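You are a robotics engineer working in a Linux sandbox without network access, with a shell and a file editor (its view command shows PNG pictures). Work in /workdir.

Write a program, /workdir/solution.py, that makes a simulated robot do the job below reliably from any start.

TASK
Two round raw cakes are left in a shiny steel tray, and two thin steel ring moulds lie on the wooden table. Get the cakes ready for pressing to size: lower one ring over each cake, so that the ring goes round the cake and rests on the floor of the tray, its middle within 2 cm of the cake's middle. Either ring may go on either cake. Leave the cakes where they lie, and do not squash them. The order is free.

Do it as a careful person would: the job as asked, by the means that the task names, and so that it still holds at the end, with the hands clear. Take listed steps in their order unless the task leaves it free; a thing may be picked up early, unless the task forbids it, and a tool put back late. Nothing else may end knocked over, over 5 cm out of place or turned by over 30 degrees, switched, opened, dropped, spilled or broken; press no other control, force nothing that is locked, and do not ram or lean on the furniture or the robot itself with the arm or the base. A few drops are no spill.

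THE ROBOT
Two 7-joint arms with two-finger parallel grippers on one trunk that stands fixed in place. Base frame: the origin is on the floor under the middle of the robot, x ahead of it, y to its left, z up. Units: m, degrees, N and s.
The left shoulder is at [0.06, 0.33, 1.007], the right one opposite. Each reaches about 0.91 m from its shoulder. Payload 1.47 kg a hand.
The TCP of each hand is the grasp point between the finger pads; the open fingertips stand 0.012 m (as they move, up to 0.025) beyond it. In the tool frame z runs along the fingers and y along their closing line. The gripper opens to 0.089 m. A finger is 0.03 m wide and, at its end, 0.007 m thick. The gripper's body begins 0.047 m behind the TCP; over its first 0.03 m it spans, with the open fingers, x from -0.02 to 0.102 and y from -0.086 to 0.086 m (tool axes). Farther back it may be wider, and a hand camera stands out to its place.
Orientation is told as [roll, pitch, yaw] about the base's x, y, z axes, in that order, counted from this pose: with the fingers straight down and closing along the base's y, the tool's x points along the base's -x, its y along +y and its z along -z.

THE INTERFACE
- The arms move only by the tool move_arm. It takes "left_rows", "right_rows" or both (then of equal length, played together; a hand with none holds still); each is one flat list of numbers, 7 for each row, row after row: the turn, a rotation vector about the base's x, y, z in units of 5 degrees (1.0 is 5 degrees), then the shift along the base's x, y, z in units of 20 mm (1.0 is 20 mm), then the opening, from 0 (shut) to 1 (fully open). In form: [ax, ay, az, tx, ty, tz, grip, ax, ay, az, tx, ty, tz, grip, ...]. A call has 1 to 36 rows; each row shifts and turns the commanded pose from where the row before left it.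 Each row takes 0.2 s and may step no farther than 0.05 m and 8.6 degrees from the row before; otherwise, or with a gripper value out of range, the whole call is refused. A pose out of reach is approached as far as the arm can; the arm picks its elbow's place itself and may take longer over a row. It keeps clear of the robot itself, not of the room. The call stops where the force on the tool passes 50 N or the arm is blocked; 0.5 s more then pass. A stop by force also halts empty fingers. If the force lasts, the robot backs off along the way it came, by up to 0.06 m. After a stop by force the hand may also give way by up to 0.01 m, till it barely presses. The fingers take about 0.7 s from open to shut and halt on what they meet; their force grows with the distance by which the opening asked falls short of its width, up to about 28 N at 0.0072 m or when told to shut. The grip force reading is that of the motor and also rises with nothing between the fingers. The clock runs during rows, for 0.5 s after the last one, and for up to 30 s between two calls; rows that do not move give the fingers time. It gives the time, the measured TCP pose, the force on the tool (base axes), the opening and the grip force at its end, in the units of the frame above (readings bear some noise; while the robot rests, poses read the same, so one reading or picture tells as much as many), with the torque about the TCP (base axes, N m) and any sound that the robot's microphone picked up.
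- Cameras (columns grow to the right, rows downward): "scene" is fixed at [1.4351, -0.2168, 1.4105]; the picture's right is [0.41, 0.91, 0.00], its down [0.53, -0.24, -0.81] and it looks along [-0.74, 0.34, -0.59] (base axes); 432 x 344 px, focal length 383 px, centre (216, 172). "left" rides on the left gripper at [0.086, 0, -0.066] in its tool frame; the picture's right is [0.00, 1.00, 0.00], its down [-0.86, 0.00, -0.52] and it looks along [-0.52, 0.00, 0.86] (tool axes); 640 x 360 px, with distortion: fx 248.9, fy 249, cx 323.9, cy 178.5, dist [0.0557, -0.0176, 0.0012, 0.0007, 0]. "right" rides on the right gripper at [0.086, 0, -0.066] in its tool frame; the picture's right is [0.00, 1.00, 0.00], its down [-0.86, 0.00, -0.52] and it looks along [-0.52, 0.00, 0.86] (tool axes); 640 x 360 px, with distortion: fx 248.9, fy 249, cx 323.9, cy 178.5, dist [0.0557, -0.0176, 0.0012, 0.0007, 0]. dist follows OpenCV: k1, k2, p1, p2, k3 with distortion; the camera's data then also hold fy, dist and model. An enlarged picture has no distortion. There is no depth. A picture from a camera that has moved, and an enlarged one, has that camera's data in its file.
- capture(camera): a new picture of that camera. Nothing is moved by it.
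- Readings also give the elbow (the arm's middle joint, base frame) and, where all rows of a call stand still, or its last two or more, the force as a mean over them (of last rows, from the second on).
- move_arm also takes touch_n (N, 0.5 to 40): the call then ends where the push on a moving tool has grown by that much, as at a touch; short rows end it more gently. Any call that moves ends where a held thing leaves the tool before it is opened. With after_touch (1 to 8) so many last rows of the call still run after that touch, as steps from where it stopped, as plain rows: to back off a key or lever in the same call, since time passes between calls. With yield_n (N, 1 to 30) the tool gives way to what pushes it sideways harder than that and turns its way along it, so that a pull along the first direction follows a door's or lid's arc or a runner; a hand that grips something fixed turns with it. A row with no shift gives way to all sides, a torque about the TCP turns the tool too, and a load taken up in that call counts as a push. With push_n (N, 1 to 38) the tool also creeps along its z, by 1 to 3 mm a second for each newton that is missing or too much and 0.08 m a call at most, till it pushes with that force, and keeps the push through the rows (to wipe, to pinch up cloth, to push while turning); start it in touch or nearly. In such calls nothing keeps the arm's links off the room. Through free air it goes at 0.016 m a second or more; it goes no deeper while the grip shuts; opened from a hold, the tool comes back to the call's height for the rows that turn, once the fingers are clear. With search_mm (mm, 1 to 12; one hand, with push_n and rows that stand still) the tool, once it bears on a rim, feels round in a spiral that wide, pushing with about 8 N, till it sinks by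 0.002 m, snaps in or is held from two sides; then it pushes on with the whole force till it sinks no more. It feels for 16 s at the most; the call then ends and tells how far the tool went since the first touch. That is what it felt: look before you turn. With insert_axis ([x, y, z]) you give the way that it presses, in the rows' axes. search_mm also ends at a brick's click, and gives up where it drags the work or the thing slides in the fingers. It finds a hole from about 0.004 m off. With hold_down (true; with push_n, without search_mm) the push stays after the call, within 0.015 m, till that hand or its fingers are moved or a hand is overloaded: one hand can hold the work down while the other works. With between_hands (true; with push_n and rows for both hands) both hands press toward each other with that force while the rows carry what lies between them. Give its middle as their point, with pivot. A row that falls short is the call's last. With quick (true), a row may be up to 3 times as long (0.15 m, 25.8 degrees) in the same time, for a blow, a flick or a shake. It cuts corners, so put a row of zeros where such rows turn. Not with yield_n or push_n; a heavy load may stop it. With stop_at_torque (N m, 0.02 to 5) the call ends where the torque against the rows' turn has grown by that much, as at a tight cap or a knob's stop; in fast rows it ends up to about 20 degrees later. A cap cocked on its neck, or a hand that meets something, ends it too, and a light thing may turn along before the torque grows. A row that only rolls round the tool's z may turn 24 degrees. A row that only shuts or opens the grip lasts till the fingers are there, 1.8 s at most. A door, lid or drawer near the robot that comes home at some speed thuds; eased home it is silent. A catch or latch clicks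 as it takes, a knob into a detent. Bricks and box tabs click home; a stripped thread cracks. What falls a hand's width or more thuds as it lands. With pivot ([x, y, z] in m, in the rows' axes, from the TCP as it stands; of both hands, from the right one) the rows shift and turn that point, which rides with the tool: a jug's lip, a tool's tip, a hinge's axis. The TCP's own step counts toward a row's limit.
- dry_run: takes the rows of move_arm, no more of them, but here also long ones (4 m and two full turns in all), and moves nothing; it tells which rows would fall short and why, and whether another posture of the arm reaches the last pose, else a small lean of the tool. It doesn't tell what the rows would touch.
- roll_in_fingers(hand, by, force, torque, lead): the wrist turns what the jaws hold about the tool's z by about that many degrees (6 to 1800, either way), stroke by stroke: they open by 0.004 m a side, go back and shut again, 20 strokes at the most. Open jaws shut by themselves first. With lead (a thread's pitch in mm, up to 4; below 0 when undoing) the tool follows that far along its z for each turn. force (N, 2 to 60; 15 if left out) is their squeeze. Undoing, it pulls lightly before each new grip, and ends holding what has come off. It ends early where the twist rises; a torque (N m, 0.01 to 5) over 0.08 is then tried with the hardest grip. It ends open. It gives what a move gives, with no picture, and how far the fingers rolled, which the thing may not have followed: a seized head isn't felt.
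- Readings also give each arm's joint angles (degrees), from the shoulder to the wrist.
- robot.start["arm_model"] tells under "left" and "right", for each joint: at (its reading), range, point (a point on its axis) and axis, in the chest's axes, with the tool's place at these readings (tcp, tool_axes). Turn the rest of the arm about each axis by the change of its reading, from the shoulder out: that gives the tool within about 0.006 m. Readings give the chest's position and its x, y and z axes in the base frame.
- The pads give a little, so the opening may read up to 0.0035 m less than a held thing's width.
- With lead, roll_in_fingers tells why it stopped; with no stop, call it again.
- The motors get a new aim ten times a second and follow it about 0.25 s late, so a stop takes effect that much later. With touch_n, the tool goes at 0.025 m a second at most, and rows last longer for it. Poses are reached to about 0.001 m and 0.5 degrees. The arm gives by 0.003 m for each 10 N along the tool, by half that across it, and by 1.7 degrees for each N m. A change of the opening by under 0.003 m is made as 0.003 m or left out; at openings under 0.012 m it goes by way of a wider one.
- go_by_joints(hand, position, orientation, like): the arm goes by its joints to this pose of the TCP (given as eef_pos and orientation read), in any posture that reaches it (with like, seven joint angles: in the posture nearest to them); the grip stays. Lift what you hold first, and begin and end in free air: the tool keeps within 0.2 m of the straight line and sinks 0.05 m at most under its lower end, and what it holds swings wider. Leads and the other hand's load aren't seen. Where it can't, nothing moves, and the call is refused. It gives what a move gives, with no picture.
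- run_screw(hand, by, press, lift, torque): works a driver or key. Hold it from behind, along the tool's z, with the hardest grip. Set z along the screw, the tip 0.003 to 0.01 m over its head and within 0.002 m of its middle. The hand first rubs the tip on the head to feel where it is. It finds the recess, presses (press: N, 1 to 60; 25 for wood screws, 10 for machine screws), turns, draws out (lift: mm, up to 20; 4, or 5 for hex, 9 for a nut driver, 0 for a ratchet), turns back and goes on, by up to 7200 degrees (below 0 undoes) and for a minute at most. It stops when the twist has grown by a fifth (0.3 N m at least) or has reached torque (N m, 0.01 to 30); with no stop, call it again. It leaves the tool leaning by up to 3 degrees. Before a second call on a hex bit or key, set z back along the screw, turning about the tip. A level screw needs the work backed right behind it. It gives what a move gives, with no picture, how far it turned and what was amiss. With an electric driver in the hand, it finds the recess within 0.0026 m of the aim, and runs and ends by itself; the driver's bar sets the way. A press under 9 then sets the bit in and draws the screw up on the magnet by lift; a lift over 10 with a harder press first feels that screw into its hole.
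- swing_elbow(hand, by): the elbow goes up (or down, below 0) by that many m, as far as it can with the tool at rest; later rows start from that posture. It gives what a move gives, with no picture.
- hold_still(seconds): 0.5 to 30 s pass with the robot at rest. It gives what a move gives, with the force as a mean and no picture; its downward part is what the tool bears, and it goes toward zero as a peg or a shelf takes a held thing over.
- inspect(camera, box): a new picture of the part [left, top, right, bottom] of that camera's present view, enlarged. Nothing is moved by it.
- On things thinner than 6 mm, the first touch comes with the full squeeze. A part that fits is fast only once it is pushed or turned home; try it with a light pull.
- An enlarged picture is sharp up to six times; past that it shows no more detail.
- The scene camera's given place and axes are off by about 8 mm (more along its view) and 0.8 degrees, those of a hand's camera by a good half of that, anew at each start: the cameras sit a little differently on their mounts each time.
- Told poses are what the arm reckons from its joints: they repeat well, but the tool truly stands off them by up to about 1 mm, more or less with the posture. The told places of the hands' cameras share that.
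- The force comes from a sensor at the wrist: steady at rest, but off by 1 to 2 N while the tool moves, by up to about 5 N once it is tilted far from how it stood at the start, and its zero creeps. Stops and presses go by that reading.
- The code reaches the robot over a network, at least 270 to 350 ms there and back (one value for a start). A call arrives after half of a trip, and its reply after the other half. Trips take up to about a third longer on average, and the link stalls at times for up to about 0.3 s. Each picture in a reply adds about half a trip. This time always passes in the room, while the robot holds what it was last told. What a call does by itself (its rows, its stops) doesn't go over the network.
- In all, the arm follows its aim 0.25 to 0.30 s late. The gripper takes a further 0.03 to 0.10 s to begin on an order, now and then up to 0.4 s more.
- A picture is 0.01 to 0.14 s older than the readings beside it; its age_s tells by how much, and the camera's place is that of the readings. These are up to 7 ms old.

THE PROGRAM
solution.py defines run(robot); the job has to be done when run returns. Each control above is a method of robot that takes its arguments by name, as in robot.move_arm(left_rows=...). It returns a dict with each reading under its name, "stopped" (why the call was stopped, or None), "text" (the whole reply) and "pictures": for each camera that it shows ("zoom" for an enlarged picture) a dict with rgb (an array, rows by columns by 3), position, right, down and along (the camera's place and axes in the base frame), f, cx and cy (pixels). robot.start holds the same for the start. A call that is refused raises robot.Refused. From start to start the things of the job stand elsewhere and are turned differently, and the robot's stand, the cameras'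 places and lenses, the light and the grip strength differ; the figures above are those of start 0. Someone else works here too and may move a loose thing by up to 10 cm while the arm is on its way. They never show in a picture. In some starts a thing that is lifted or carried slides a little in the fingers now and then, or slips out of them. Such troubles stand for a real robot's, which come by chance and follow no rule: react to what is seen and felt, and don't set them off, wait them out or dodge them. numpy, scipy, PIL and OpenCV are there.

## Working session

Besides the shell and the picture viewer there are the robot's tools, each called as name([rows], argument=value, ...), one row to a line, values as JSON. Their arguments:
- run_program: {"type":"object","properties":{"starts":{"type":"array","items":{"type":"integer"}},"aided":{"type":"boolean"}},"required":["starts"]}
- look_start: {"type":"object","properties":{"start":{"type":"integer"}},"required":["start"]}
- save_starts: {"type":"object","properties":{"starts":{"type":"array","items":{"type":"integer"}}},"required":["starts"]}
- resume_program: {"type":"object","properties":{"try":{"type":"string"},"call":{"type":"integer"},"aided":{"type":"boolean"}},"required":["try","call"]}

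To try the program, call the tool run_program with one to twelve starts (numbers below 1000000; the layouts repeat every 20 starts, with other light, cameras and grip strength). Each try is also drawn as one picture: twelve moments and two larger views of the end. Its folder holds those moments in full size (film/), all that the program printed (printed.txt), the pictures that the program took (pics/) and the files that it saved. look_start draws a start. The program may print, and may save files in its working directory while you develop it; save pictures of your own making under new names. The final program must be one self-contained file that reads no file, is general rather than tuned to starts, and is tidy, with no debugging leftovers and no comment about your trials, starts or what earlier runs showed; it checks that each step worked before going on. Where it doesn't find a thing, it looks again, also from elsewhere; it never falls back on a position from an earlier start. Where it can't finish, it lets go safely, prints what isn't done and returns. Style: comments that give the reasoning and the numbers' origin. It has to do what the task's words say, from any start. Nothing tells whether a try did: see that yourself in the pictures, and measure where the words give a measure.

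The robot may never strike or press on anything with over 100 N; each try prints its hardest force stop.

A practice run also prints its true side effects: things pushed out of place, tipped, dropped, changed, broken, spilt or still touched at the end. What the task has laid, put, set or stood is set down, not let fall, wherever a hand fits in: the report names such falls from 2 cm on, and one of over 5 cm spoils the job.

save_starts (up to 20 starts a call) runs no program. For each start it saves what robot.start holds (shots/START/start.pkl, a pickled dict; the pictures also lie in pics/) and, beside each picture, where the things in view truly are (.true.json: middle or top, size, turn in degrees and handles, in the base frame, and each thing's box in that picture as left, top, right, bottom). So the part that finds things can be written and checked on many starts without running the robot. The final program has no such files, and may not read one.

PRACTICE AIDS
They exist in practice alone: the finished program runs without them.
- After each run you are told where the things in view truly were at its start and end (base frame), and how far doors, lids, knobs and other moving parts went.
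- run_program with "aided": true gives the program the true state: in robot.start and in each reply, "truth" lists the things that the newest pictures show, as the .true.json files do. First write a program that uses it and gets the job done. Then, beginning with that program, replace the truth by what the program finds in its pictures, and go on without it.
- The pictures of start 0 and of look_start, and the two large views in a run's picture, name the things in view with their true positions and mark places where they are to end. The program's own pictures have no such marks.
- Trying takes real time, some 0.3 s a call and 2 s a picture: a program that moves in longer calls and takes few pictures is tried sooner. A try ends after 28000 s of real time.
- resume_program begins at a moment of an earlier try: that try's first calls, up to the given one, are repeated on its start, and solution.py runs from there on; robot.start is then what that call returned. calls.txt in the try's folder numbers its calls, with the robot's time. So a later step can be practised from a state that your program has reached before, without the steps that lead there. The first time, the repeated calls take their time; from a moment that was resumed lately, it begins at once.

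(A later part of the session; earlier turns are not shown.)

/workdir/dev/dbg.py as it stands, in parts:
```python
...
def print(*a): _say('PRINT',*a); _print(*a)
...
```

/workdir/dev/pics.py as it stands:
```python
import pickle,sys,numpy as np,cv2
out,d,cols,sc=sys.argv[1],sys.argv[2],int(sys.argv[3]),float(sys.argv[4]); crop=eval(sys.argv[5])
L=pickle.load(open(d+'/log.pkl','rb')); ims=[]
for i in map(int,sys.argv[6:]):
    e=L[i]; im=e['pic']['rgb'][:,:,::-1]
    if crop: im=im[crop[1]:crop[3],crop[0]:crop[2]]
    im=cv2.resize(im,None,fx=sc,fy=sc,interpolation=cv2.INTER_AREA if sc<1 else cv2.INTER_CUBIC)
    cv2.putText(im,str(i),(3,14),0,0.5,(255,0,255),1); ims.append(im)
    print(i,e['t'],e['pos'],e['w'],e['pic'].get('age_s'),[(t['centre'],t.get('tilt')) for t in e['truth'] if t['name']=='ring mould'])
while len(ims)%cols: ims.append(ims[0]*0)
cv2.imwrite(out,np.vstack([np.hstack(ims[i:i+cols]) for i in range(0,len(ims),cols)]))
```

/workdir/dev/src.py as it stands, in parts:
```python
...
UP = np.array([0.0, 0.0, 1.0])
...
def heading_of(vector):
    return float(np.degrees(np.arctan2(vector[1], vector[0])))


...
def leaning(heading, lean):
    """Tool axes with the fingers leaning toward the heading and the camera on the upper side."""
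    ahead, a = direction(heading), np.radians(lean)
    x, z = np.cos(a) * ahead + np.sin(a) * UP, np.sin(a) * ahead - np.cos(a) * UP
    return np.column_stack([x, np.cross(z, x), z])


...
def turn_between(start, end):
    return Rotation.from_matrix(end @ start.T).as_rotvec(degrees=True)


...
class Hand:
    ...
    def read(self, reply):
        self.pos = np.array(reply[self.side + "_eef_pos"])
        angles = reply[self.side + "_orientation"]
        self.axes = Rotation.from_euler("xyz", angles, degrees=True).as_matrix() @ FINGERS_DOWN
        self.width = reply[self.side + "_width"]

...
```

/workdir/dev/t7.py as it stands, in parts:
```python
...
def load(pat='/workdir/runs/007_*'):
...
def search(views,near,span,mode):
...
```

```bash
cd /workdir && g(){ cat runs/$1/log.txt | sed 's/array//g; s/send<//; s/ F \[[^]]*\]//; s/  */ /g' | cut -c1-165; }; g 008_start20 | grep -v '^ pic' | sed -n '/TEST DROP/,$p' | head -62
```

```text
PRINT Setback: TEST DROP beyond False -0.012.
t 75.5 set_opening [0.6727, 0.1698, 0.8425] [0.1, 30.8, -149.0] w 0.0888 q [ 48 55 -13 68 9 28 6] 
t 76.6 go [0.673, 0.17, 0.8617] [0.0, 30.9, -149.0] w 0.0888 q [ 48 54 -13 67 8 30 6] 
t 78.0 go [0.6337, 0.1385, 0.8801] [0.1, 31.3, -140.9] w 0.0888 q [45 40 -7 87 9 22 -6] 
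t 80.0 go [0.5874, 0.1003, 0.8791] [0.0, 31.3, -140.9] w 0.0888 q [ 46 30 -7 105 9 14 -7] 
 leaning (([0.6733, 0.1673, 0.7779]), 16, 86) [([0.673, 0.167, 0.78], 17), ([0.594, -0.123, 0.767], 0)]
t 86.2 go [0.6733, 0.1668, 0.8596] [-0.3, 31.1, -93.9] w 0.0888 q [ 26 66 19 43 10 54 -60] 
t 94.3 feel_toward [0.6733, 0.1669, 0.7885] [-0.2, 31.1, -94.0] w 0.0888 q [ 26 71 19 45 10 48 -63] 
t 96.3 set_opening [0.6733, 0.1667, 0.7882] [-0.2, 31.1, -94.0] w 0.0672 q [ 26 71 19 45 10 48 -63] 
t 98.0 go [0.6735, 0.1668, 0.86] [-0.2, 31.0, -94.0] w 0.0672 q [ 26 66 19 43 10 54 -60] 
t 101.5 go [0.5025, -0.0215, 0.86] [0.3, 41.0, -144.8] w 0.0672 q [ 7 16 37 141 39 -20 -38] 
t 108.0 feel_toward [0.5024, -0.0219, 0.7851] [0.3, 41.0, -144.8] w 0.0672 q [ 5 34 38 140 32 -34 -38] stopped in row 27 (right hand): the force on the tool changed 
t 109.4 set_opening [0.5024, -0.0219, 0.7851] [0.3, 41.0, -144.8] w 0.0888 q [ 5 33 38 140 32 -34 -38] 
t 111.1 go [0.5012, -0.0217, 0.8597] [0.3, 41.0, -144.8] w 0.0888 q [ 6 16 38 141 40 -20 -38] 
t 113.2 go [0.4686, -0.0443, 0.8798] [-0.2, 30.7, -145.0] w 0.0888 q [ 87 1 -50 146 9 2 -7] 
t 115.6 go [0.4375, -0.0667, 0.9593] [0.0, 31.1, -145.0] w 0.0888 q [ 72 -22 -40 148 -34 21 25] 
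t 119.1 go [0.5024, -0.0208, 0.8599] [-0.1, 31.2, -129.1] w 0.0888 q [ 162 -17 -130 137 -9 3 -15] 
 measure_ring (([ 0.5037, -0.0215, 0.775 ]), (([ 0.7, -0.5, 1. ]), 0))
t 123.0 feel_toward [0.5038, -0.0219, 0.8085] [-0.1, 31.2, -129.2] w 0.0888 q [ 176 -24 -148 136 -31 -5 2] 
 measure_ring (([ 0.5038, -0.0219, 0.7746]), (([ 0.8, -0.9, 0.6]), 0))
t 127.9 feel_toward [0.504, -0.0218, 0.7783] [-0.1, 31.1, -129.2] w 0.0888 q [ 176 -32 -154 126 -82 -4 48] stopped in row 17 (right hand): the force on the tool chan
 measure_ring (([ 0.5039, -0.0223, 0.7745]), (([ 0.9, -1.3, 0.5]), 0))
t 129.6 go [0.5035, -0.0223, 0.7855] [-0.1, 31.1, -129.1] w 0.0888 q [ 172 -31 -150 127 -78 -3 43] 
t 131.6 set_opening [0.5035, -0.0222, 0.7853] [0.0, 30.6, -129.1] w 0.0668 q [ 171 -31 -148 127 -76 -1 41] 
 grip_ring (([0.2, 4.8, 4.5]), np.float64(0.7603))
t 133.2 go [0.503, -0.0227, 0.8439] [0.0, 30.6, -129.1] w 0.0668 q [ 149 -29 -122 132 -60 9 24] 
 measure_held (([ 1.1, -0.3, -11.2]), 0.0, (([ 0.1, -1. , 0.7]), 0))
t 136.8 go [0.6515, 0.1405, 0.8433] [0.2, 31.1, -146.2] w 0.0668 q [ 175 -85 -93 77 -105 64 43] 
t 137.9 go [0.6529, 0.1396, 0.8434] [0.1, 31.0, -146.2] w 0.0668 q [ 175 -90 -87 77 -110 69 42] 
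t 139.0 go [0.653, 0.1396, 0.8434] [0.1, 31.0, -146.1] w 0.0668 q [ 175 -90 -88 77 -110 69 42] 
PRINT Setback: the right arm falls short of [0.676 0.167 0.843].
t 140.1 go [0.6527, 0.1395, 0.8596] [0.1, 31.0, -146.1] w 0.0668 q [ 175 -87 -89 77 -107 68 42] 
t 142.8 go [0.5043, -0.0216, 0.8606] [-0.2, 31.1, -129.2] w 0.0668 q [ 131 -87 -86 130 -102 65 34] 
t 149.1 feel_toward [0.5047, -0.0212, 0.7855] [-0.2, 31.1, -129.2] w 0.0668 q [ 132 -92 -96 129 -112 60 35] stopped in row 27 (right hand): the force on the tool cha
t 150.3 set_opening [0.5048, -0.0213, 0.7856] [-0.2, 31.1, -129.2] w 0.0888 q [ 132 -92 -96 129 -112 60 35] 
t 152.0 go [0.5041, -0.0218, 0.8606] [-0.2, 31.1, -129.3] w 0.0888 q [ 131 -87 -86 130 -102 65 34] 
t 153.5 go [0.4634, -0.0501, 0.8792] [-0.3, 31.1, -145.5] w 0.0888 q [ 126 -83 -81 140 -104 72 57] 
t 156.0 go [0.4394, -0.0668, 0.9596] [0.1, 30.8, -145.3] w 0.0888 q [123 -81 -66 142 -90 78 54] 
t 158.4 go [0.5054, -0.0203, 0.8597] [-0.2, 31.0, -129.2] w 0.0888 q [ 132 -88 -86 129 -102 65 34] 
 measure_ring (([ 0.5057, -0.021 , 0.775 ]), (([ 0.7, -0. , 1. ]), 0))
t 162.2 feel_toward [0.5051, -0.0209, 0.8086] [-0.2, 31.1, -129.4] w 0.0888 q [ 132 -91 -93 129 -109 62 35] 
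 measure_ring (([ 0.5058, -0.0214, 0.7745]), (([ 0.8, -0.4, 0.5]), 0))
t 167.1 feel_toward [0.5053, -0.0214, 0.7785] [-0.1, 31.1, -129.3] w 0.0888 q [ 132 -92 -97 128 -113 59 35] stopped in row 17 (right hand): the force on the tool cha
 measure_ring (([ 0.5061, -0.0216, 0.7743]), (([ 1.1, -0.6, 0.3]), 0))
t 168.8 go [0.5061, -0.0219, 0.7858] [-0.2, 31.1, -129.4] w 0.0888 q [ 132 -92 -96 129 -112 60 35] 
t 170.9 set_opening [0.5055, -0.0212, 0.7861] [-0.1, 30.6, -129.3] w 0.0668 q [ 132 -91 -96 128 -112 60 35] 
 grip_ring (([0.3, 4.8, 4.4]), np.float64(0.7605))
t 172.3 go [0.506, -0.0219, 0.8442] [-0.1, 30.6, -129.3] w 0.0668 q [ 132 -88 -88 129 -104 64 34] 
 measure_held (([ 0.9, -0.3, -11.5]), 0.4, (([ 0.9, -1.2, 0.7]), 0))
t 175.3 go [0.6103, 0.0966, 0.8437] [0.2, 30.9, -148.9] w 0.0668 q [ 164 -86 -90 95 -110 70 52] 
t 177.3 _dropping<advance [0.6478, 0.1396, 0.8439] [0.3, 31.0, -148.7] w 0.076 q [ 175 -87 -90 78 -109 68 46] 
t 178.8 _dropping<advance [0.6477, 0.1396, 0.8439] [0.3, 31.0, -148.7] w 0.0592 q [ 175 -87 -90 78 -109 68 46] 
PRINT Setback: TEST DROP cake True 0.026.
t 180.1 set_opening [0.6477, 0.1396, 0.8439] [0.3, 31.0, -148.7] w 0.0888 q [ 175 -87 -90 78 -109 68 46] 
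t 181.4 go [0.6474, 0.1393, 0.8605] [0.3, 31.1, -148.7] w 0.0888 q [ 175 -86 -88 78 -109 70 46] 
t 182.6 go [0.6077, 0.109, 0.8789] [-0.1, 31.0, -141.7] w 0.0888 q [ 164 -85 -86 93 -105 70 43] 
t 184.8 go [0.5622, 0.071, 0.8799] [-0.1, 31.1, -141.7] w 0.0888 q [ 154 -84 -85 108 -106 71 48] 
 leaning (([0.6479, 0.14 , 0.7842]), 29, -138) [([0.648, 0.14, 0.784], 25), ([0.594, -0.123, 0.767], 0)]
t 190.0 go [0.6215, 0.1176, 0.8648] [0.1, 18.9, -138.6] w 0.0888 q [175 -81 -91 75 -90 75 30] 
t 191.1 go [0.6214, 0.1175, 0.865] [0.1, 19.0, -138.6] w 0.0888 q [175 -81 -91 75 -90 75 30] 
t 192.2 go [0.6214, 0.1175, 0.8649] [0.1, 19.0, -138.6] w 0.0888 q [175 -81 -91 75 -90 75 30] 
PRINT Setback: the right arm falls short of [0.641 0.134 0.86 ].
```

```bash
cd /workdir && python - <<'E'
import pickle,numpy as np
s=pickle.load(open('shots/0/start.pkl','rb'))
for h in ('right','left'):
    m=s['arm_model'][h]; print(h,m['range'],m['at']); print(m['point'],m['axis'],m['tcp'],m['tool_axes'])
E
g(){ cat runs/$1/log.txt | sed 's/array//g; s/send<//; s/ F \[[^]]*\]//; s/  */ /g' | cut -c1-165; }; g 008_start23 | grep -v '^ pic' | sed -n '/TEST DROP/,$p' | grep '^t\|PRINT' | head -24
```

```text
right [[-175.0, 175.0], [-116.0, 118.0], [-175.0, 175.0], [-3.0, 181.0], [-175.0, 175.0], [-95.0, 178.0], [-175.0, 175.0]] [-48.22, 31.32, 71.33, 93.15, -30.27, 77.67, -152.74]
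[[0.06, -0.33, 0.0], [0.06, -0.33, 0.0], [0.1615, -0.4436, 0.2503], [0.2081, -0.4211, 0.2416], [0.5361, -0.2958, 0.234], [0.5361, -0.2958, 0.234], [0.6037, -0.261, 0.1371]] [[0.0, 0.0, 1.0], [0.7457, 0.6663, 0.0], [0.3463, -0.3876, 0.8543], [-0.3007, 0.8168, 0.4924], [0.8683, 0.448, -0.213], [-0.4586, 0.8887, -0.0001], [0.0006, 0.0002, -1.0]] [0.6038, -0.2609, -0.0127] [[-1.0, -0.0006, -0.0006], [-0.0006, 1.0, 0.0002], [0.0006, 0.0002, -1.0]]
left [[-175.0, 175.0], [-116.0, 118.0], [-175.0, 175.0], [-3.0, 181.0], [-175.0, 175.0], [-95.0, 178.0], [-175.0, 175.0]] [57.97, -25.76, -31.47, 121.26, -13.27, 81.32, -148.77]
[[0.06, 0.33, 0.0], [0.06, 0.33, 0.0], [-0.0075, 0.4379, 0.2639], [0.0371, 0.4183, 0.2833], [0.3459, 0.2526, 0.3064], [0.3459, 0.2526, 0.3064], [0.4109, 0.2133, 0.2094]] [[0.0, 0.0, -1.0], [0.8478, 0.5304, 0.0], [0.2305, -0.3684, -0.9007], [0.4736, 0.851, -0.2269], [-0.8462, 0.5111, 0.1505], [0.517, 0.856, 0.0001], [-0.0004, 0.0001, 1.0]] [0.411, 0.2133, 0.0596] [[-1.0, -0.0017, -0.0004], [-0.0017, 1.0, -0.0001], [0.0004, -0.0001, -1.0]]
PRINT Setback: TEST DROP rim False 0.111.
t 74.3 set_opening [0.5611, -0.0285, 0.8439] [0.0, 31.2, -146.4] w 0.0888 q [ 54 21 -18 125 48 5 -42] 
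t 75.6 go [0.5607, -0.0289, 0.8605] [0.1, 30.9, -146.4] w 0.0888 q [ 58 19 -23 126 43 8 -37] 
t 77.0 go [0.5182, -0.0542, 0.8797] [0.1, 31.0, -149.0] w 0.0888 q [ 71 9 -36 138 29 5 -22] 
t 79.3 go [0.4669, -0.0851, 0.8791] [0.2, 31.1, -149.1] w 0.0888 q [ 76 -4 -50 150 -25 1 20] 
t 85.0 go [0.567, -0.0219, 0.8608] [0.0, 14.6, -134.2] w 0.0888 q [ 70 29 -43 110 37 40 -41] 
t 91.9 feel_toward [0.5662, -0.0223, 0.8036] [0.0, 14.8, -134.3] w 0.0888 q [ 65 34 -37 111 44 33 -46] 
t 93.9 set_opening [0.5664, -0.0221, 0.8041] [0.0, 14.8, -134.3] w 0.0672 q [ 65 34 -37 111 44 33 -46] 
t 95.4 go [0.5662, -0.0215, 0.8612] [0.0, 14.8, -134.3] w 0.0672 q [ 70 29 -43 110 37 39 -41] 
t 98.7 go [0.4734, -0.1149, 0.8612] [-0.2, 40.8, -152.6] w 0.0667 q [ 84 6 -51 135 153 -1 -146] 
t 104.7 feel_toward [0.4735, -0.1146, 0.7887] [-0.2, 40.8, -152.6] w 0.0667 q [ 80 20 -46 138 154 14 -140] stopped in row 26 (right hand): the force on the tool chan
t 106.2 set_opening [0.4736, -0.1145, 0.7887] [-0.2, 40.8, -152.6] w 0.0888 q [ 80 20 -46 138 154 14 -140] 
t 107.8 go [0.4733, -0.1144, 0.8612] [-0.2, 40.8, -152.5] w 0.0888 q [ 85 6 -52 135 152 -1 -144] 
t 109.7 go [0.4369, -0.1337, 0.8792] [-0.1, 31.1, -152.1] w 0.0888 q [ 123 -17 -78 140 114 -26 -111] 
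t 112.7 go [0.4009, -0.1515, 0.9592] [0.0, 31.2, -152.2] w 0.0888 q [ 108 -34 -54 139 120 -47 -118] 
t 116.0 go [0.4718, -0.1152, 0.8607] [0.0, 31.2, -152.6] w 0.0888 q [ 149 -19 -105 134 108 -25 -106] 
t 119.8 feel_toward [0.4714, -0.1148, 0.8083] [0.0, 31.1, -152.6] w 0.0888 q [ 156 -28 -112 143 74 -30 -74] 
t 124.8 feel_toward [0.4723, -0.115, 0.7788] [0.0, 31.2, -152.6] w 0.0888 q [ 158 -36 -116 144 63 -36 -68] stopped in row 17 (right hand): the force on the tool chan
t 126.4 go [0.4722, -0.1136, 0.7859] [0.0, 31.2, -152.2] w 0.0888 q [ 157 -34 -115 144 65 -35 -70] 
t 128.4 set_opening [0.4722, -0.1136, 0.786] [0.1, 31.2, -152.1] w 0.0667 q [ 157 -34 -115 144 65 -35 -70] 
t 130.1 go [0.4716, -0.1141, 0.844] [0.1, 31.1, -152.1] w 0.0667 q [ 150 -23 -105 138 94 -27 -94] 
t 133.3 go [0.6031, 0.0114, 0.843] [0.0, 30.9, -148.0] w 0.0667 q [ 175 -78 -92 82 79 -68 -130] 
t 135.1 go [0.6036, 0.0108, 0.8428] [0.0, 31.0, -148.1] w 0.0667 q [ 175 -78 -92 82 79 -68 -130] 
t 136.2 go [0.6035, 0.0108, 0.8429] [0.0, 31.0, -148.1] w 0.0667 q [ 175 -78 -92 82 79 -68 -130] 
```

```bash
cd /workdir/dev && cat > ik.py <<'E'
import pickle,numpy as np
from src import *
from scipy.optimize import least_squares
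s=pickle.load(open('../shots/0/start.pkl','rb')); m=s['arm_model']['right']; C=np.array([0,0,1.007])
def fk(q):
    R=np.eye(3); t=np.zeros(3); pts=[]
    for qi,a,p,ax in zip(q,m['at'],m['point'],m['axis']):
        pts.append(R@p+t+C)
        r=Rotation.from_rotvec(np.array(ax)*(qi-a),degrees=True).as_matrix(); t=R@(p-r@p)+t; R=R@r
    return R@m['tcp']+t+C,R@np.array(m['tool_axes']).T,pts
def swivel(q):
    _,_,P=fk(q); u=P[4]-P[0]; u/=np.linalg.norm(u); e=P[3]-P[0]; e-=u*(e@u); up=UP-u*u[2]; up/=np.linalg.norm(up)
    return np.degrees(np.arctan2(e@np.cross(u,up),e@up))
def ik(pos,axes,sw,q0):
    f=lambda q:np.r_[(fk(q)[0]-pos)*300,turn_between(fk(q)[1],axes),swivel(q)-sw]
    r=least_squares(f,q0); return np.round(r.x).astype(int),round(r.cost,3),np.round(fk(r.x)[2][3],2)
if __name__=='__main__':
    S=np.array([0.06,-0.33,1.007])
    print('start swivel',swivel(m['at']))
    for sw in (30,45):
        for p in ([0.465,-0.1,1.1],[0.645,0,1.1],[0.45,-0.08,0.96],[0.35,0.016,0.86],[0.35,0.016,0.78],[0.42,-0.08,0.78],[0.6,-0.15,0.78],[0.67,0.16,0.79],[0.8,-0.05,0.79]):
            p=np.array(p); print(sw,p,*ik(p,leaning(heading_of(p-S),31),sw,[-50,35,70,120,-70,50,60]))
E
python ik.py; cd ..; python - <<'E'
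import glob,re,numpy as np,sys
sys.path.insert(0,'dev'); import os; os.chdir('dev')
from ik import swivel
for d in sorted(glob.glob('../runs/006_*')):
    Q=np.array([[int(x) for x in re.search(r' q \[([^\]]*)\]',l).group(1).split()] for l in open(d+'/log.txt') if l.startswith('t ')][2:])
    sw=[swivel(q) for q in Q]
    print(d[-7:],'q1',Q[:,0].min(),Q[:,0].max(),'q5',Q[:,4].min(),Q[:,4].max(),'swivel %.0f %.0f'%(min(sw),max(sw)))
E
```

```text
start swivel 33.248945103622184
30 [ 0.465 -0.1    1.1  ] [-101   34  140  130  -35   50   25] 0.0 [ 0.07 -0.47  1.27]
30 [0.645 0.    1.1  ] [-21  29  66  86 -37  53  21] 0.0 [ 0.23 -0.34  1.25]
30 [ 0.45 -0.08  0.96] [-88  32 121 144 -56  31  40] 0.0 [ 0.11 -0.46  1.27]
30 [0.35  0.016 0.86 ] [-50  30  92 147 -87  21  64] 0.0 [ 0.19 -0.41  1.26]
30 [0.35  0.016 0.78 ] [ -26   33   65  142 -116   20   89] 0.0 [ 0.24 -0.36  1.24]
30 [ 0.42 -0.08  0.78] [ -44   33   67  144 -117   20   90] 0.0 [ 0.22 -0.42  1.24]
30 [ 0.6  -0.15  0.78] [-34  41  49 120 -98  20  72] 0.0 [ 0.26 -0.42  1.2 ]
30 [0.67 0.16 0.79] [ 17  64  34  68 -53  29  28] 0.0 [ 0.32 -0.22  1.1 ]
30 [ 0.8  -0.05  0.79] [  0  66  33  64 -50  30  26] 0.0 [ 0.35 -0.3   1.09]
45 [ 0.465 -0.1    1.1  ] [-85  43 132 128 -48  58  35] 0.0 [ 0.11 -0.5   1.24]
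45 [0.645 0.    1.1  ] [-26  39  80  85 -52  60  27] 0.0 [ 0.25 -0.37  1.23]
45 [ 0.45 -0.08  0.96] [-77  44 114 143 -69  43  48] 0.0 [ 0.15 -0.5   1.23]
45 [0.35  0.016 0.86 ] [-49  44  94 147 -93  35  64] 0.0 [ 0.23 -0.45  1.22]
45 [0.35  0.016 0.78 ] [ -34   47   74  144 -115   33   80] 0.0 [ 0.27 -0.42  1.2 ]
45 [ 0.42 -0.08  0.78] [ -52   47   75  146 -116   33   81] 0.0 [ 0.24 -0.48  1.2 ]
45 [ 0.6  -0.15  0.78] [ -45   52   63  121 -103   32   69] 0.0 [ 0.27 -0.47  1.17]
45 [0.67 0.16 0.79] [ 10  70  49  66 -70  36  33] 0.0 [ 0.34 -0.24  1.07]
45 [ 0.8  -0.05  0.79] [ -6  72  48  63 -68  37  31] 0.0 [ 0.35 -0.32  1.07]
_start0 q1 -28 85 q5 -55 39 swivel -12 17
_start1 q1 -36 72 q5 -70 52 swivel -9 15
start10 q1 -34 90 q5 -101 56 swivel -17 28
start11 q1 -12 98 q5 -36 71 swivel -21 21
start12 q1 -38 111 q5 -34 72 swivel -37 22
start13 q1 -8 57 q5 -10 54 swivel -29 14
start14 q1 -16 90 q5 -45 20 swivel -14 21
start18 q1 -123 58 q5 -54 107 swivel -42 25
_start3 q1 -55 46 q5 -11 76 swivel -31 6
_start4 q1 -16 68 q5 -72 70 swivel -19 9
_start6 q1 -33 76 q5 -65 36 swivel -30 19
_start9 q1 -10 57 q5 -3 53 swivel -11 15
```

```bash
cd /workdir && g(){ cat runs/$1/log.txt | sed 's/array//g; s/send<//; s/ F \[[^]]*\]//; s/ q \[[^]]*\]//; s/  */ /g' | cut -c1-190; }; g 008_start21 | sed -n '/TEST DROP/,$p' | grep 'leaning\|PRINT\|survey\|set_opening\|feel' | head -48; echo; g 008_start22 | sed -n '/TEST DROP/,$p' | grep -v '^ pic' | head -20
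```

```text
PRINT Setback: TEST DROP cake True 0.022.
t 121.9 set_opening [0.8161, -0.0435, 0.8434] [-0.1, 31.1, -159.4] w 0.0888 
 leaning None [([0.466, -0.033, 0.767], 0), ([0.794, -0.069, 0.783], 22)]
PRINT Setback: the ring has been moved.
 leaning None [([0.466, -0.033, 0.767], 0), ([0.794, -0.069, 0.783], 22)]
t 155.8 feel_toward [0.4665, -0.0335, 0.809] [0.2, 31.0, -143.9] w 0.0888 
t 161.0 feel_toward [0.4666, -0.0336, 0.7784] [0.2, 31.0, -143.9] w 0.0888 stopped in row 18 (right hand): the force on the tool changed by as much as
t 164.9 set_opening [0.466, -0.0348, 0.7849] [-0.1, 30.9, -144.0] w 0.0667 
t 181.1 feel_toward [0.7054, 0.0503, 0.7937] [-0.1, 31.1, -149.7] w 0.0667 stopped in row 28 (right hand): the force on the tool changed by as much as
t 183.5 set_opening [0.7053, 0.0502, 0.7936] [-0.1, 31.1, -149.7] w 0.0888 
PRINT Setback: no hand can take a ring to a cake.
 leaning None [([0.705, 0.051, 0.77], 0), ([0.794, -0.069, 0.783], 22)]
 leaning None [([0.705, 0.051, 0.77], 0), ([0.794, -0.069, 0.783], 22)]
 leaning None [([0.705, 0.051, 0.77], 0), ([0.794, -0.069, 0.783], 22)]
 survey (np.float64(0.7603807688017667), [], [[0.81, -0.05, 0.776], [0.707, 0.051, 0.776]])
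PRINT Setback: no loose ring is found.
 leaning (([ 0.7926, -0.0714, 0.7806]), 21, -115) [([0.705, 0.051, 0.77], 0), ([0.794, -0.069, 0.783], 22)]
t 257.4 feel_toward [0.7875, -0.0817, 0.7906] [-0.2, 31.1, -115.0] w 0.0888 
t 259.5 set_opening [0.788, -0.082, 0.7911] [-0.1, 31.1, -115.0] w 0.0667 
t 271.0 feel_toward [0.4649, -0.0341, 0.783] [0.0, 9.7, -143.7] w 0.0665 stopped in row 28 (right hand): the force on the tool changed by as much as
t 272.4 set_opening [0.4651, -0.034, 0.7832] [0.0, 9.7, -143.7] w 0.0888 
t 284.7 feel_toward [0.4662, -0.0347, 0.8081] [0.0, 30.9, -144.1] w 0.0888 
t 289.8 feel_toward [0.4665, -0.0349, 0.7784] [0.0, 30.9, -144.1] w 0.0888 stopped in row 17 (right hand): the force on the tool changed by as much as
t 293.8 set_opening [0.4649, -0.034, 0.785] [0.0, 30.9, -143.5] w 0.0667 
PRINT Setback: TEST DROP cake True 0.044.
t 304.4 set_opening [0.7958, -0.0494, 0.8428] [0.2, 31.1, -159.4] w 0.0888 
 leaning None [([0.705, 0.051, 0.77], 0), ([0.775, -0.046, 0.783], 23)]
 leaning (([ 0.9644, -0.209 , 0.7915]), 48, 0) [([0.705, 0.051, 0.77], 0), ([0.775, -0.046, 0.783], 23)]
PRINT Setback: the fallen ring is out of reach.
 leaning None [([0.705, 0.051, 0.77], 0), ([0.775, -0.046, 0.783], 23)]
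 leaning (([ 0.9704, -0.2025, 0.7931]), 54, -31) [([0.705, 0.051, 0.77], 0), ([0.775, -0.046, 0.783], 23)]
PRINT Setback: the fallen ring is out of reach.
 leaning (([ 0.8873, -0.0834, 0.7951]), 64, -42) [([0.705, 0.051, 0.77], 0), ([0.775, -0.046, 0.783], 23)]
PRINT Setback: the fallen ring is out of reach.
 leaning (([ 0.8875, -0.0837, 0.7951]), 64, -42) [([0.705, 0.051, 0.77], 0), ([0.775, -0.046, 0.783], 23)]
PRINT Setback: the fallen ring is out of reach.
 leaning None [([0.705, 0.051, 0.77], 0), ([0.775, -0.046, 0.783], 23)]
 leaning (([ 0.9676, -0.18 , 0.7959]), 72, -49) [([0.705, 0.051, 0.77], 0), ([0.775, -0.046, 0.783], 23)]
PRINT Setback: the fallen ring is out of reach.
 leaning None [([0.705, 0.051, 0.77], 0), ([0.775, -0.046, 0.783], 23)]
 leaning None [([0.705, 0.051, 0.77], 0), ([0.775, -0.046, 0.783], 23)]
 leaning None [([0.705, 0.051, 0.77], 0), ([0.775, -0.046, 0.783], 23)]
 survey (np.float64(0.7603807688017667), [[0.776, -0.048, 0.777]], [[0.81, -0.05, 0.776], [0.707, 0.051, 0.776]])
t 413.9 feel_toward [0.7774, -0.046, 0.817] [-0.2, 30.9, 177.7] w 0.0888 
t 419.7 feel_toward [0.777, -0.0461, 0.7822] [-0.1, 30.9, 177.7] w 0.0888 stopped in row 19 (right hand): the force on the tool changed by as much as
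PRINT Setback: the fingertips did not come down beside the ring.
t 432.6 feel_toward [0.7772, -0.046, 0.8181] [0.1, 31.3, 177.7] w 0.0888 
t 438.3 feel_toward [0.7768, -0.0457, 0.7822] [0.1, 31.3, 177.6] w 0.0888 stopped in row 19 (right hand): the force on the tool changed by as much as

PRINT Setback: TEST DROP rim False 0.111.
t 86.8 set_opening [0.6046, 0.0047, 0.8424] [0.2, 31.1, -149.3] w 0.0889 
t 87.9 go [0.6047, 0.0041, 0.8593] [0.2, 31.1, -149.3] w 0.0889 
t 89.2 go [0.5616, -0.0212, 0.8787] [-0.2, 31.1, -148.4] w 0.0889 
t 91.3 go [0.5112, -0.053, 0.8794] [-0.2, 31.1, -148.4] w 0.0889 
 leaning (([0.6068, 0.007 , 0.7889]), 43, 46) [([0.608, 0.006, 0.791], 43), ([0.657, -0.227, 0.767], 0)]
t 97.4 go [0.6089, 0.0085, 0.8601] [-0.1, 15.1, -134.4] w 0.0889 
t 105.1 feel_toward [0.6092, 0.0083, 0.8] [-0.1, 15.2, -134.4] w 0.0889 
t 107.2 set_opening [0.6091, 0.0097, 0.7991] [-0.1, 15.1, -134.4] w 0.0662 
t 108.7 go [0.6091, 0.0091, 0.8583] [-0.1, 15.1, -134.4] w 0.0662 
t 111.4 go [0.5245, -0.1022, 0.8591] [0.2, 41.0, -153.9] w 0.0662 
t 117.8 feel_toward [0.5243, -0.1015, 0.7856] [0.2, 41.0, -153.8] w 0.0662 stopped in row 27 (right hand): the force on the tool changed by as much as
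t 119.9 set_opening [0.524, -0.1022, 0.7857] [0.2, 41.0, -153.8] w 0.0886 
t 121.6 go [0.5237, -0.1035, 0.8608] [0.2, 41.1, -153.8] w 0.0886 
t 123.0 go [0.4881, -0.1217, 0.8786] [-0.3, 31.0, -154.2] w 0.0886 
t 125.7 go [0.5792, -0.2407, 0.9593] [-0.2, 30.9, -170.3] w 0.0886 
t 128.3 go [0.6571, -0.2263, 0.8592] [-0.2, 30.9, -170.3] w 0.0886 
 measure_ring (([ 0.6562, -0.227 , 0.7739]), (([-0.8, -0. , -0.1]), 0))
t 132.4 feel_toward [0.6555, -0.2277, 0.8068] [-0.1, 30.9, -170.3] w 0.0886 
 measure_ring (([ 0.656 , -0.2271, 0.7738]), (([-1. , -0.1, -0.2]), 0))
```

```bash
cd /workdir && python - <<'E'
import re
T=open('runs/008_start21/log.txt').read().split('\n')
last=[]
for l in T:
    if l.startswith('  pic'): last.append(l.split()[1])
    if 'leaning' in l: print(last[-2:],l[12:50])
import pickle
L=pickle.load(open('runs/008_start22/log.pkl','rb')); prev=None
for i,e in enumerate(L):
    r=[(t['centre'],t.get('tilt')) for t in e['truth'] if t['name']=='ring mould']
    if r!=prev: print(i,e['t'],e['tag'],r)
    prev=r
E
grep PRINT -B1 runs/008_start22/log.txt | cut -c1-150 | tail -6
```

```text
['24', '25'] None [([0.466, -0.033, 0.767], 0), ([0
['28', '29'] None [([0.466, -0.033, 0.767], 0), ([0
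['40', '41'] None [([0.705, 0.051, 0.77], 0), ([0.7
['42', '43'] None [([0.705, 0.051, 0.77], 0), ([0.7
['44', '45'] None [([0.705, 0.051, 0.77], 0), ([0.7
['52', '53'] (array([ 0.7926, -0.0714,  0.7806]), 2
['60', '61'] None [([0.705, 0.051, 0.77], 0), ([0.7
['62', '63'] (array([ 0.9644, -0.209 ,  0.7915]), 4
['64', '65'] None [([0.705, 0.051, 0.77], 0), ([0.7
['66', '67'] (array([ 0.9704, -0.2025,  0.7931]), 5
['68', '69'] (array([ 0.8873, -0.0834,  0.7951]), 6
['70', '71'] (array([ 0.8875, -0.0837,  0.7951]), 6
['72', '73'] None [([0.705, 0.051, 0.77], 0), ([0.7
['74', '75'] (array([ 0.9676, -0.18  ,  0.7959]), 7
['76', '77'] None [([0.705, 0.051, 0.77], 0), ([0.7
['78', '79'] None [([0.705, 0.051, 0.77], 0), ([0.7
['80', '81'] None [([0.705, 0.051, 0.77], 0), ([0.7
['93', '94'] None [([0.705, 0.051, 0.77], 0), ([0.7
['95', '96'] (array([ 0.9583, -0.1835,  0.7958]), 7
['97', '98'] None [([0.705, 0.051, 0.77], 0), ([0.7
['99', '100'] None [([0.705, 0.051, 0.77], 0), ([0.7
['101', '102'] (array([ 0.7752, -0.048 ,  0.7795]), 1
0 8.6 look<look_from_over [([0.525, -0.102, 0.767], 0), ([0.64, -0.157, 0.767], 0)]
11 56.1 look<measure_ring [([0.525, -0.102, 0.767], 0), ([0.657, -0.227, 0.767], 0)]
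17 79.5 look<lift_ring [([0.526, -0.103, 0.825], 0), ([0.657, -0.227, 0.767], 0)]
18 89.2 look<look_from_over [([0.608, 0.006, 0.791], 43), ([0.657, -0.227, 0.767], 0)]
20 123.0 look<look_from_over [([0.517, -0.105, 0.767], 0), ([0.657, -0.227, 0.767], 0)]
25 142.7 look<lift_ring [([0.517, -0.105, 0.767], 0), ([0.657, -0.227, 0.825], 0)]
26 146.3 look<set_ring [([0.517, -0.105, 0.767], 0), ([0.782, -0.004, 0.823], 1)]
27 148.9 look<set_ring [([0.517, -0.105, 0.767], 0), ([0.772, -0.01, 0.805], 1)]
28 157.3 look<set_ring [([0.517, -0.105, 0.767], 0), ([0.773, -0.01, 0.771], 1)]
29 163.8 look<look_from_over [([0.517, -0.105, 0.767], 0), ([0.773, -0.01, 0.77], 0)]
34 186.0 look<lift_ring [([0.518, -0.106, 0.823], 0), ([0.773, -0.01, 0.77], 0)]
35 194.1 look<look_from_over [([0.629, 0.046, 0.77], 180), ([0.773, -0.01, 0.77], 0)]
40 214.4 look<lift_ring [([0.629, 0.045, 0.825], 180), ([0.773, -0.01, 0.77], 0)]
41 216.9 look<set_ring [([0.683, 0.1, 0.826], 179), ([0.773, -0.01, 0.77], 0)]
42 219.6 look<set_ring [([0.672, 0.088, 0.804], 179), ([0.773, -0.01, 0.77], 0)]
43 227.9 look<set_ring [([0.672, 0.088, 0.771], 180), ([0.773, -0.01, 0.77], 0)]
44 233.4 look<look_from_over [([0.672, 0.088, 0.77], 180), ([0.773, -0.01, 0.77], 0)]
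--
t 189.3 send<go [0.6326, 0.0423, 0.8415] [0.2, 30.8, -150.6] F [-1.3, 1.0, -1.0] w 0.0587 q [ 40  34  -7 105   3  11   3] stopped in row 7 (right hand
PRINT Setback: the ring slipped out of the fingers.
--
    track_cake (array([ 0.7703, -0.0098,  0.7757]), (array([-0.7,  1.2,  0.7]), None))
PRINT Both rings lie round their cakes, 0 and 1 mm off the middle.
```

```bash
cd /workdir && python dev/summ.py runs/008_* | sed 's/<<Setback: the right arm[^>]*>>/FS/g; s/<<Setback: //g; s/ @[0-9.]*>>/>/g; s/the fallen ring is out of reach./OOR/g; s/the ring has shifted in the fingers./SHIFT/g; s/the ring slipped out of the fingers./SLIP/g; s/the fingertips did not come down beside the ring./NOTDOWN/g; s/| maxerr.*//' | cut -c1-900; python dev/pics.py dev/o.png runs/008_start21 3 0.66 None 24 25 26 60 61 63 68 69 101
```

```text
008_start20 cal[0.1,4.8,4.8] err[-0.1,0.1,0.5] | GRIP h10/-0 TEST DROP beyond False -0.012.> | GRIP h11/0 FS | GRIP h12/0 TEST DROP cake True 0.026.> FS FS FS FS FS FS FS FS FS FS FS FS FS FS FS FS FS FS FS FS FS <<Stopping: the right arm falls short of [0.572 0.13  1.007].> <<Not done: 0 of the 2 rings are set round a cake, and the result is unchecked.> 
008_start21 cal[-3.,-3.9,1.2] err[-0.4,-1.8,0.3] the ring is no longer where it lay.> the ring has been moved.> | GRIP h13/4 SHIFT> | GRIP h11/0 TEST DROP cake True 0.022.> the ring has been moved.> | GRIP h12/-0 h12/-0 h12/0 h14/-2 no hand can take a ring to a cake.> no loose ring is found.> | GRIP h11/-0 TEST DROP cake True 0.044.> OOR> OOR> OOR> OOR> OOR> NOTDOWN> | GRIP h2/16 SHIFT> OOR> | GRIP h11/-0 h11/0 h12/0 h11/-0 
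008_start22 cal[0.6,3.7,-7.2] err[-0.9,-0.3,-0.1] the ring is no longer where it lay.> the ring has been moved.> | GRIP h11/0 TEST DROP rim False 0.111.> | GRIP h11/0 h13/0 h13/-0 h13/-2 | GRIP h11/-0 SLIP> | GRIP h10/0 h10/0 h11/0 h11/-2 
008_start23 cal[-3.1,-5.,0.7] err[-0.4,0.6,0.1] | GRIP h11/-0 TEST DROP rim False 0.111.> | GRIP h12/-0 FS | GRIP h12/2 FS SLIP> | GRIP h11/-1 FS | GRIP h20/-0 SHIFT> | GRIP SLIP> | GRIP h20/-0 SHIFT> | GRIP h12/-0 FS | GRIP h11/-1 FS | GRIP h16/-0 SHIFT> | GRIP h11/-1 FS | GRIP h12/-0 FS | GRIP h11/-0 FS | GRIP h11/-0 FS | GRIP h12/-1 FS | GRIP h12/-0 SLIP> something is in the fingers' way.> NOTDOWN> something is in the fingers' way.> NOTDOWN> NOTDOWN> NOTDOWN> NOTDOWN> NOTDOWN> <<Stopping: the right arm falls short of [0.544 0.035 1.007].> <<Not done: 0 of the 2 rings are set round a cake, and the result is unchecked.> 
008_start25 cal[-4.7,2.,4.5] err[1.9,-0.4,-0.2] | GRIP h11/-0 TEST DROP rim True 0.171.> the ring is no longer where it lay.> the ring has been moved.> | GRIP h11/0 h11/0 h10/0 h11/0 | GRIP h21/0 SHIFT> | GRIP h11/0 TEST DROP cake False 0.031.> | GRIP h11/0 h13/1 h13/1 h13/-0 
008_start27 cal[-5.,0.5,-1.2] err[-0.5,0.,0.7] | GRIP h11/-1 TEST DROP beyond False -0.012.> the ring is no longer where it lay.> the ring has been moved.> | GRIP h11/0 h10/0 h12/-1 h11/0 | GRIP h11/0 TEST DROP floor False 0.082.> | GRIP h11/-0 h11/0 h12/-0 h12/-2 
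24 124.8 [ 0.7679 -0.0604  0.8794] 0.0888 0.049 [([0.466, -0.033, 0.767], 0), ([0.794, -0.069, 0.783], 22)]
25 127.2 [ 0.7128 -0.082   0.8793] 0.0888 0.048 [([0.466, -0.033, 0.767], 0), ([0.794, -0.069, 0.783], 22)]
26 132.1 [ 0.6757 -0.0962  0.8792] 0.0888 0.035 [([0.466, -0.033, 0.767], 0), ([0.794, -0.069, 0.783], 22)]
60 307.1 [ 0.7659 -0.0691  0.8796] 0.0888 0.041 [([0.705, 0.051, 0.77], 0), ([0.775, -0.046, 0.783], 23)]
61 309.4 [ 0.8128 -0.105   0.8794] 0.0888 0.022 [([0.705, 0.051, 0.77], 0), ([0.775, -0.046, 0.783], 23)]
63 317.3 [ 0.8688 -0.1688  0.88  ] 0.0888 0.028 [([0.705, 0.051, 0.77], 0), ([0.775, -0.046, 0.783], 23)]
68 340.9 [ 0.7665 -0.069   0.8798] 0.0888 0.028 [([0.705, 0.051, 0.77], 0), ([0.775, -0.046, 0.783], 23)]
69 343.4 [ 0.8121 -0.105   0.8795] 0.0888 0.041 [([0.705, 0.051, 0.77], 0), ([0.775, -0.046, 0.783], 23)]
101 487.9 [ 0.672  -0.0112  0.8798] 0.0888 0.039 [([0.705, 0.051, 0.77], 0), ([0.776, -0.047, 0.783], 22)]
```

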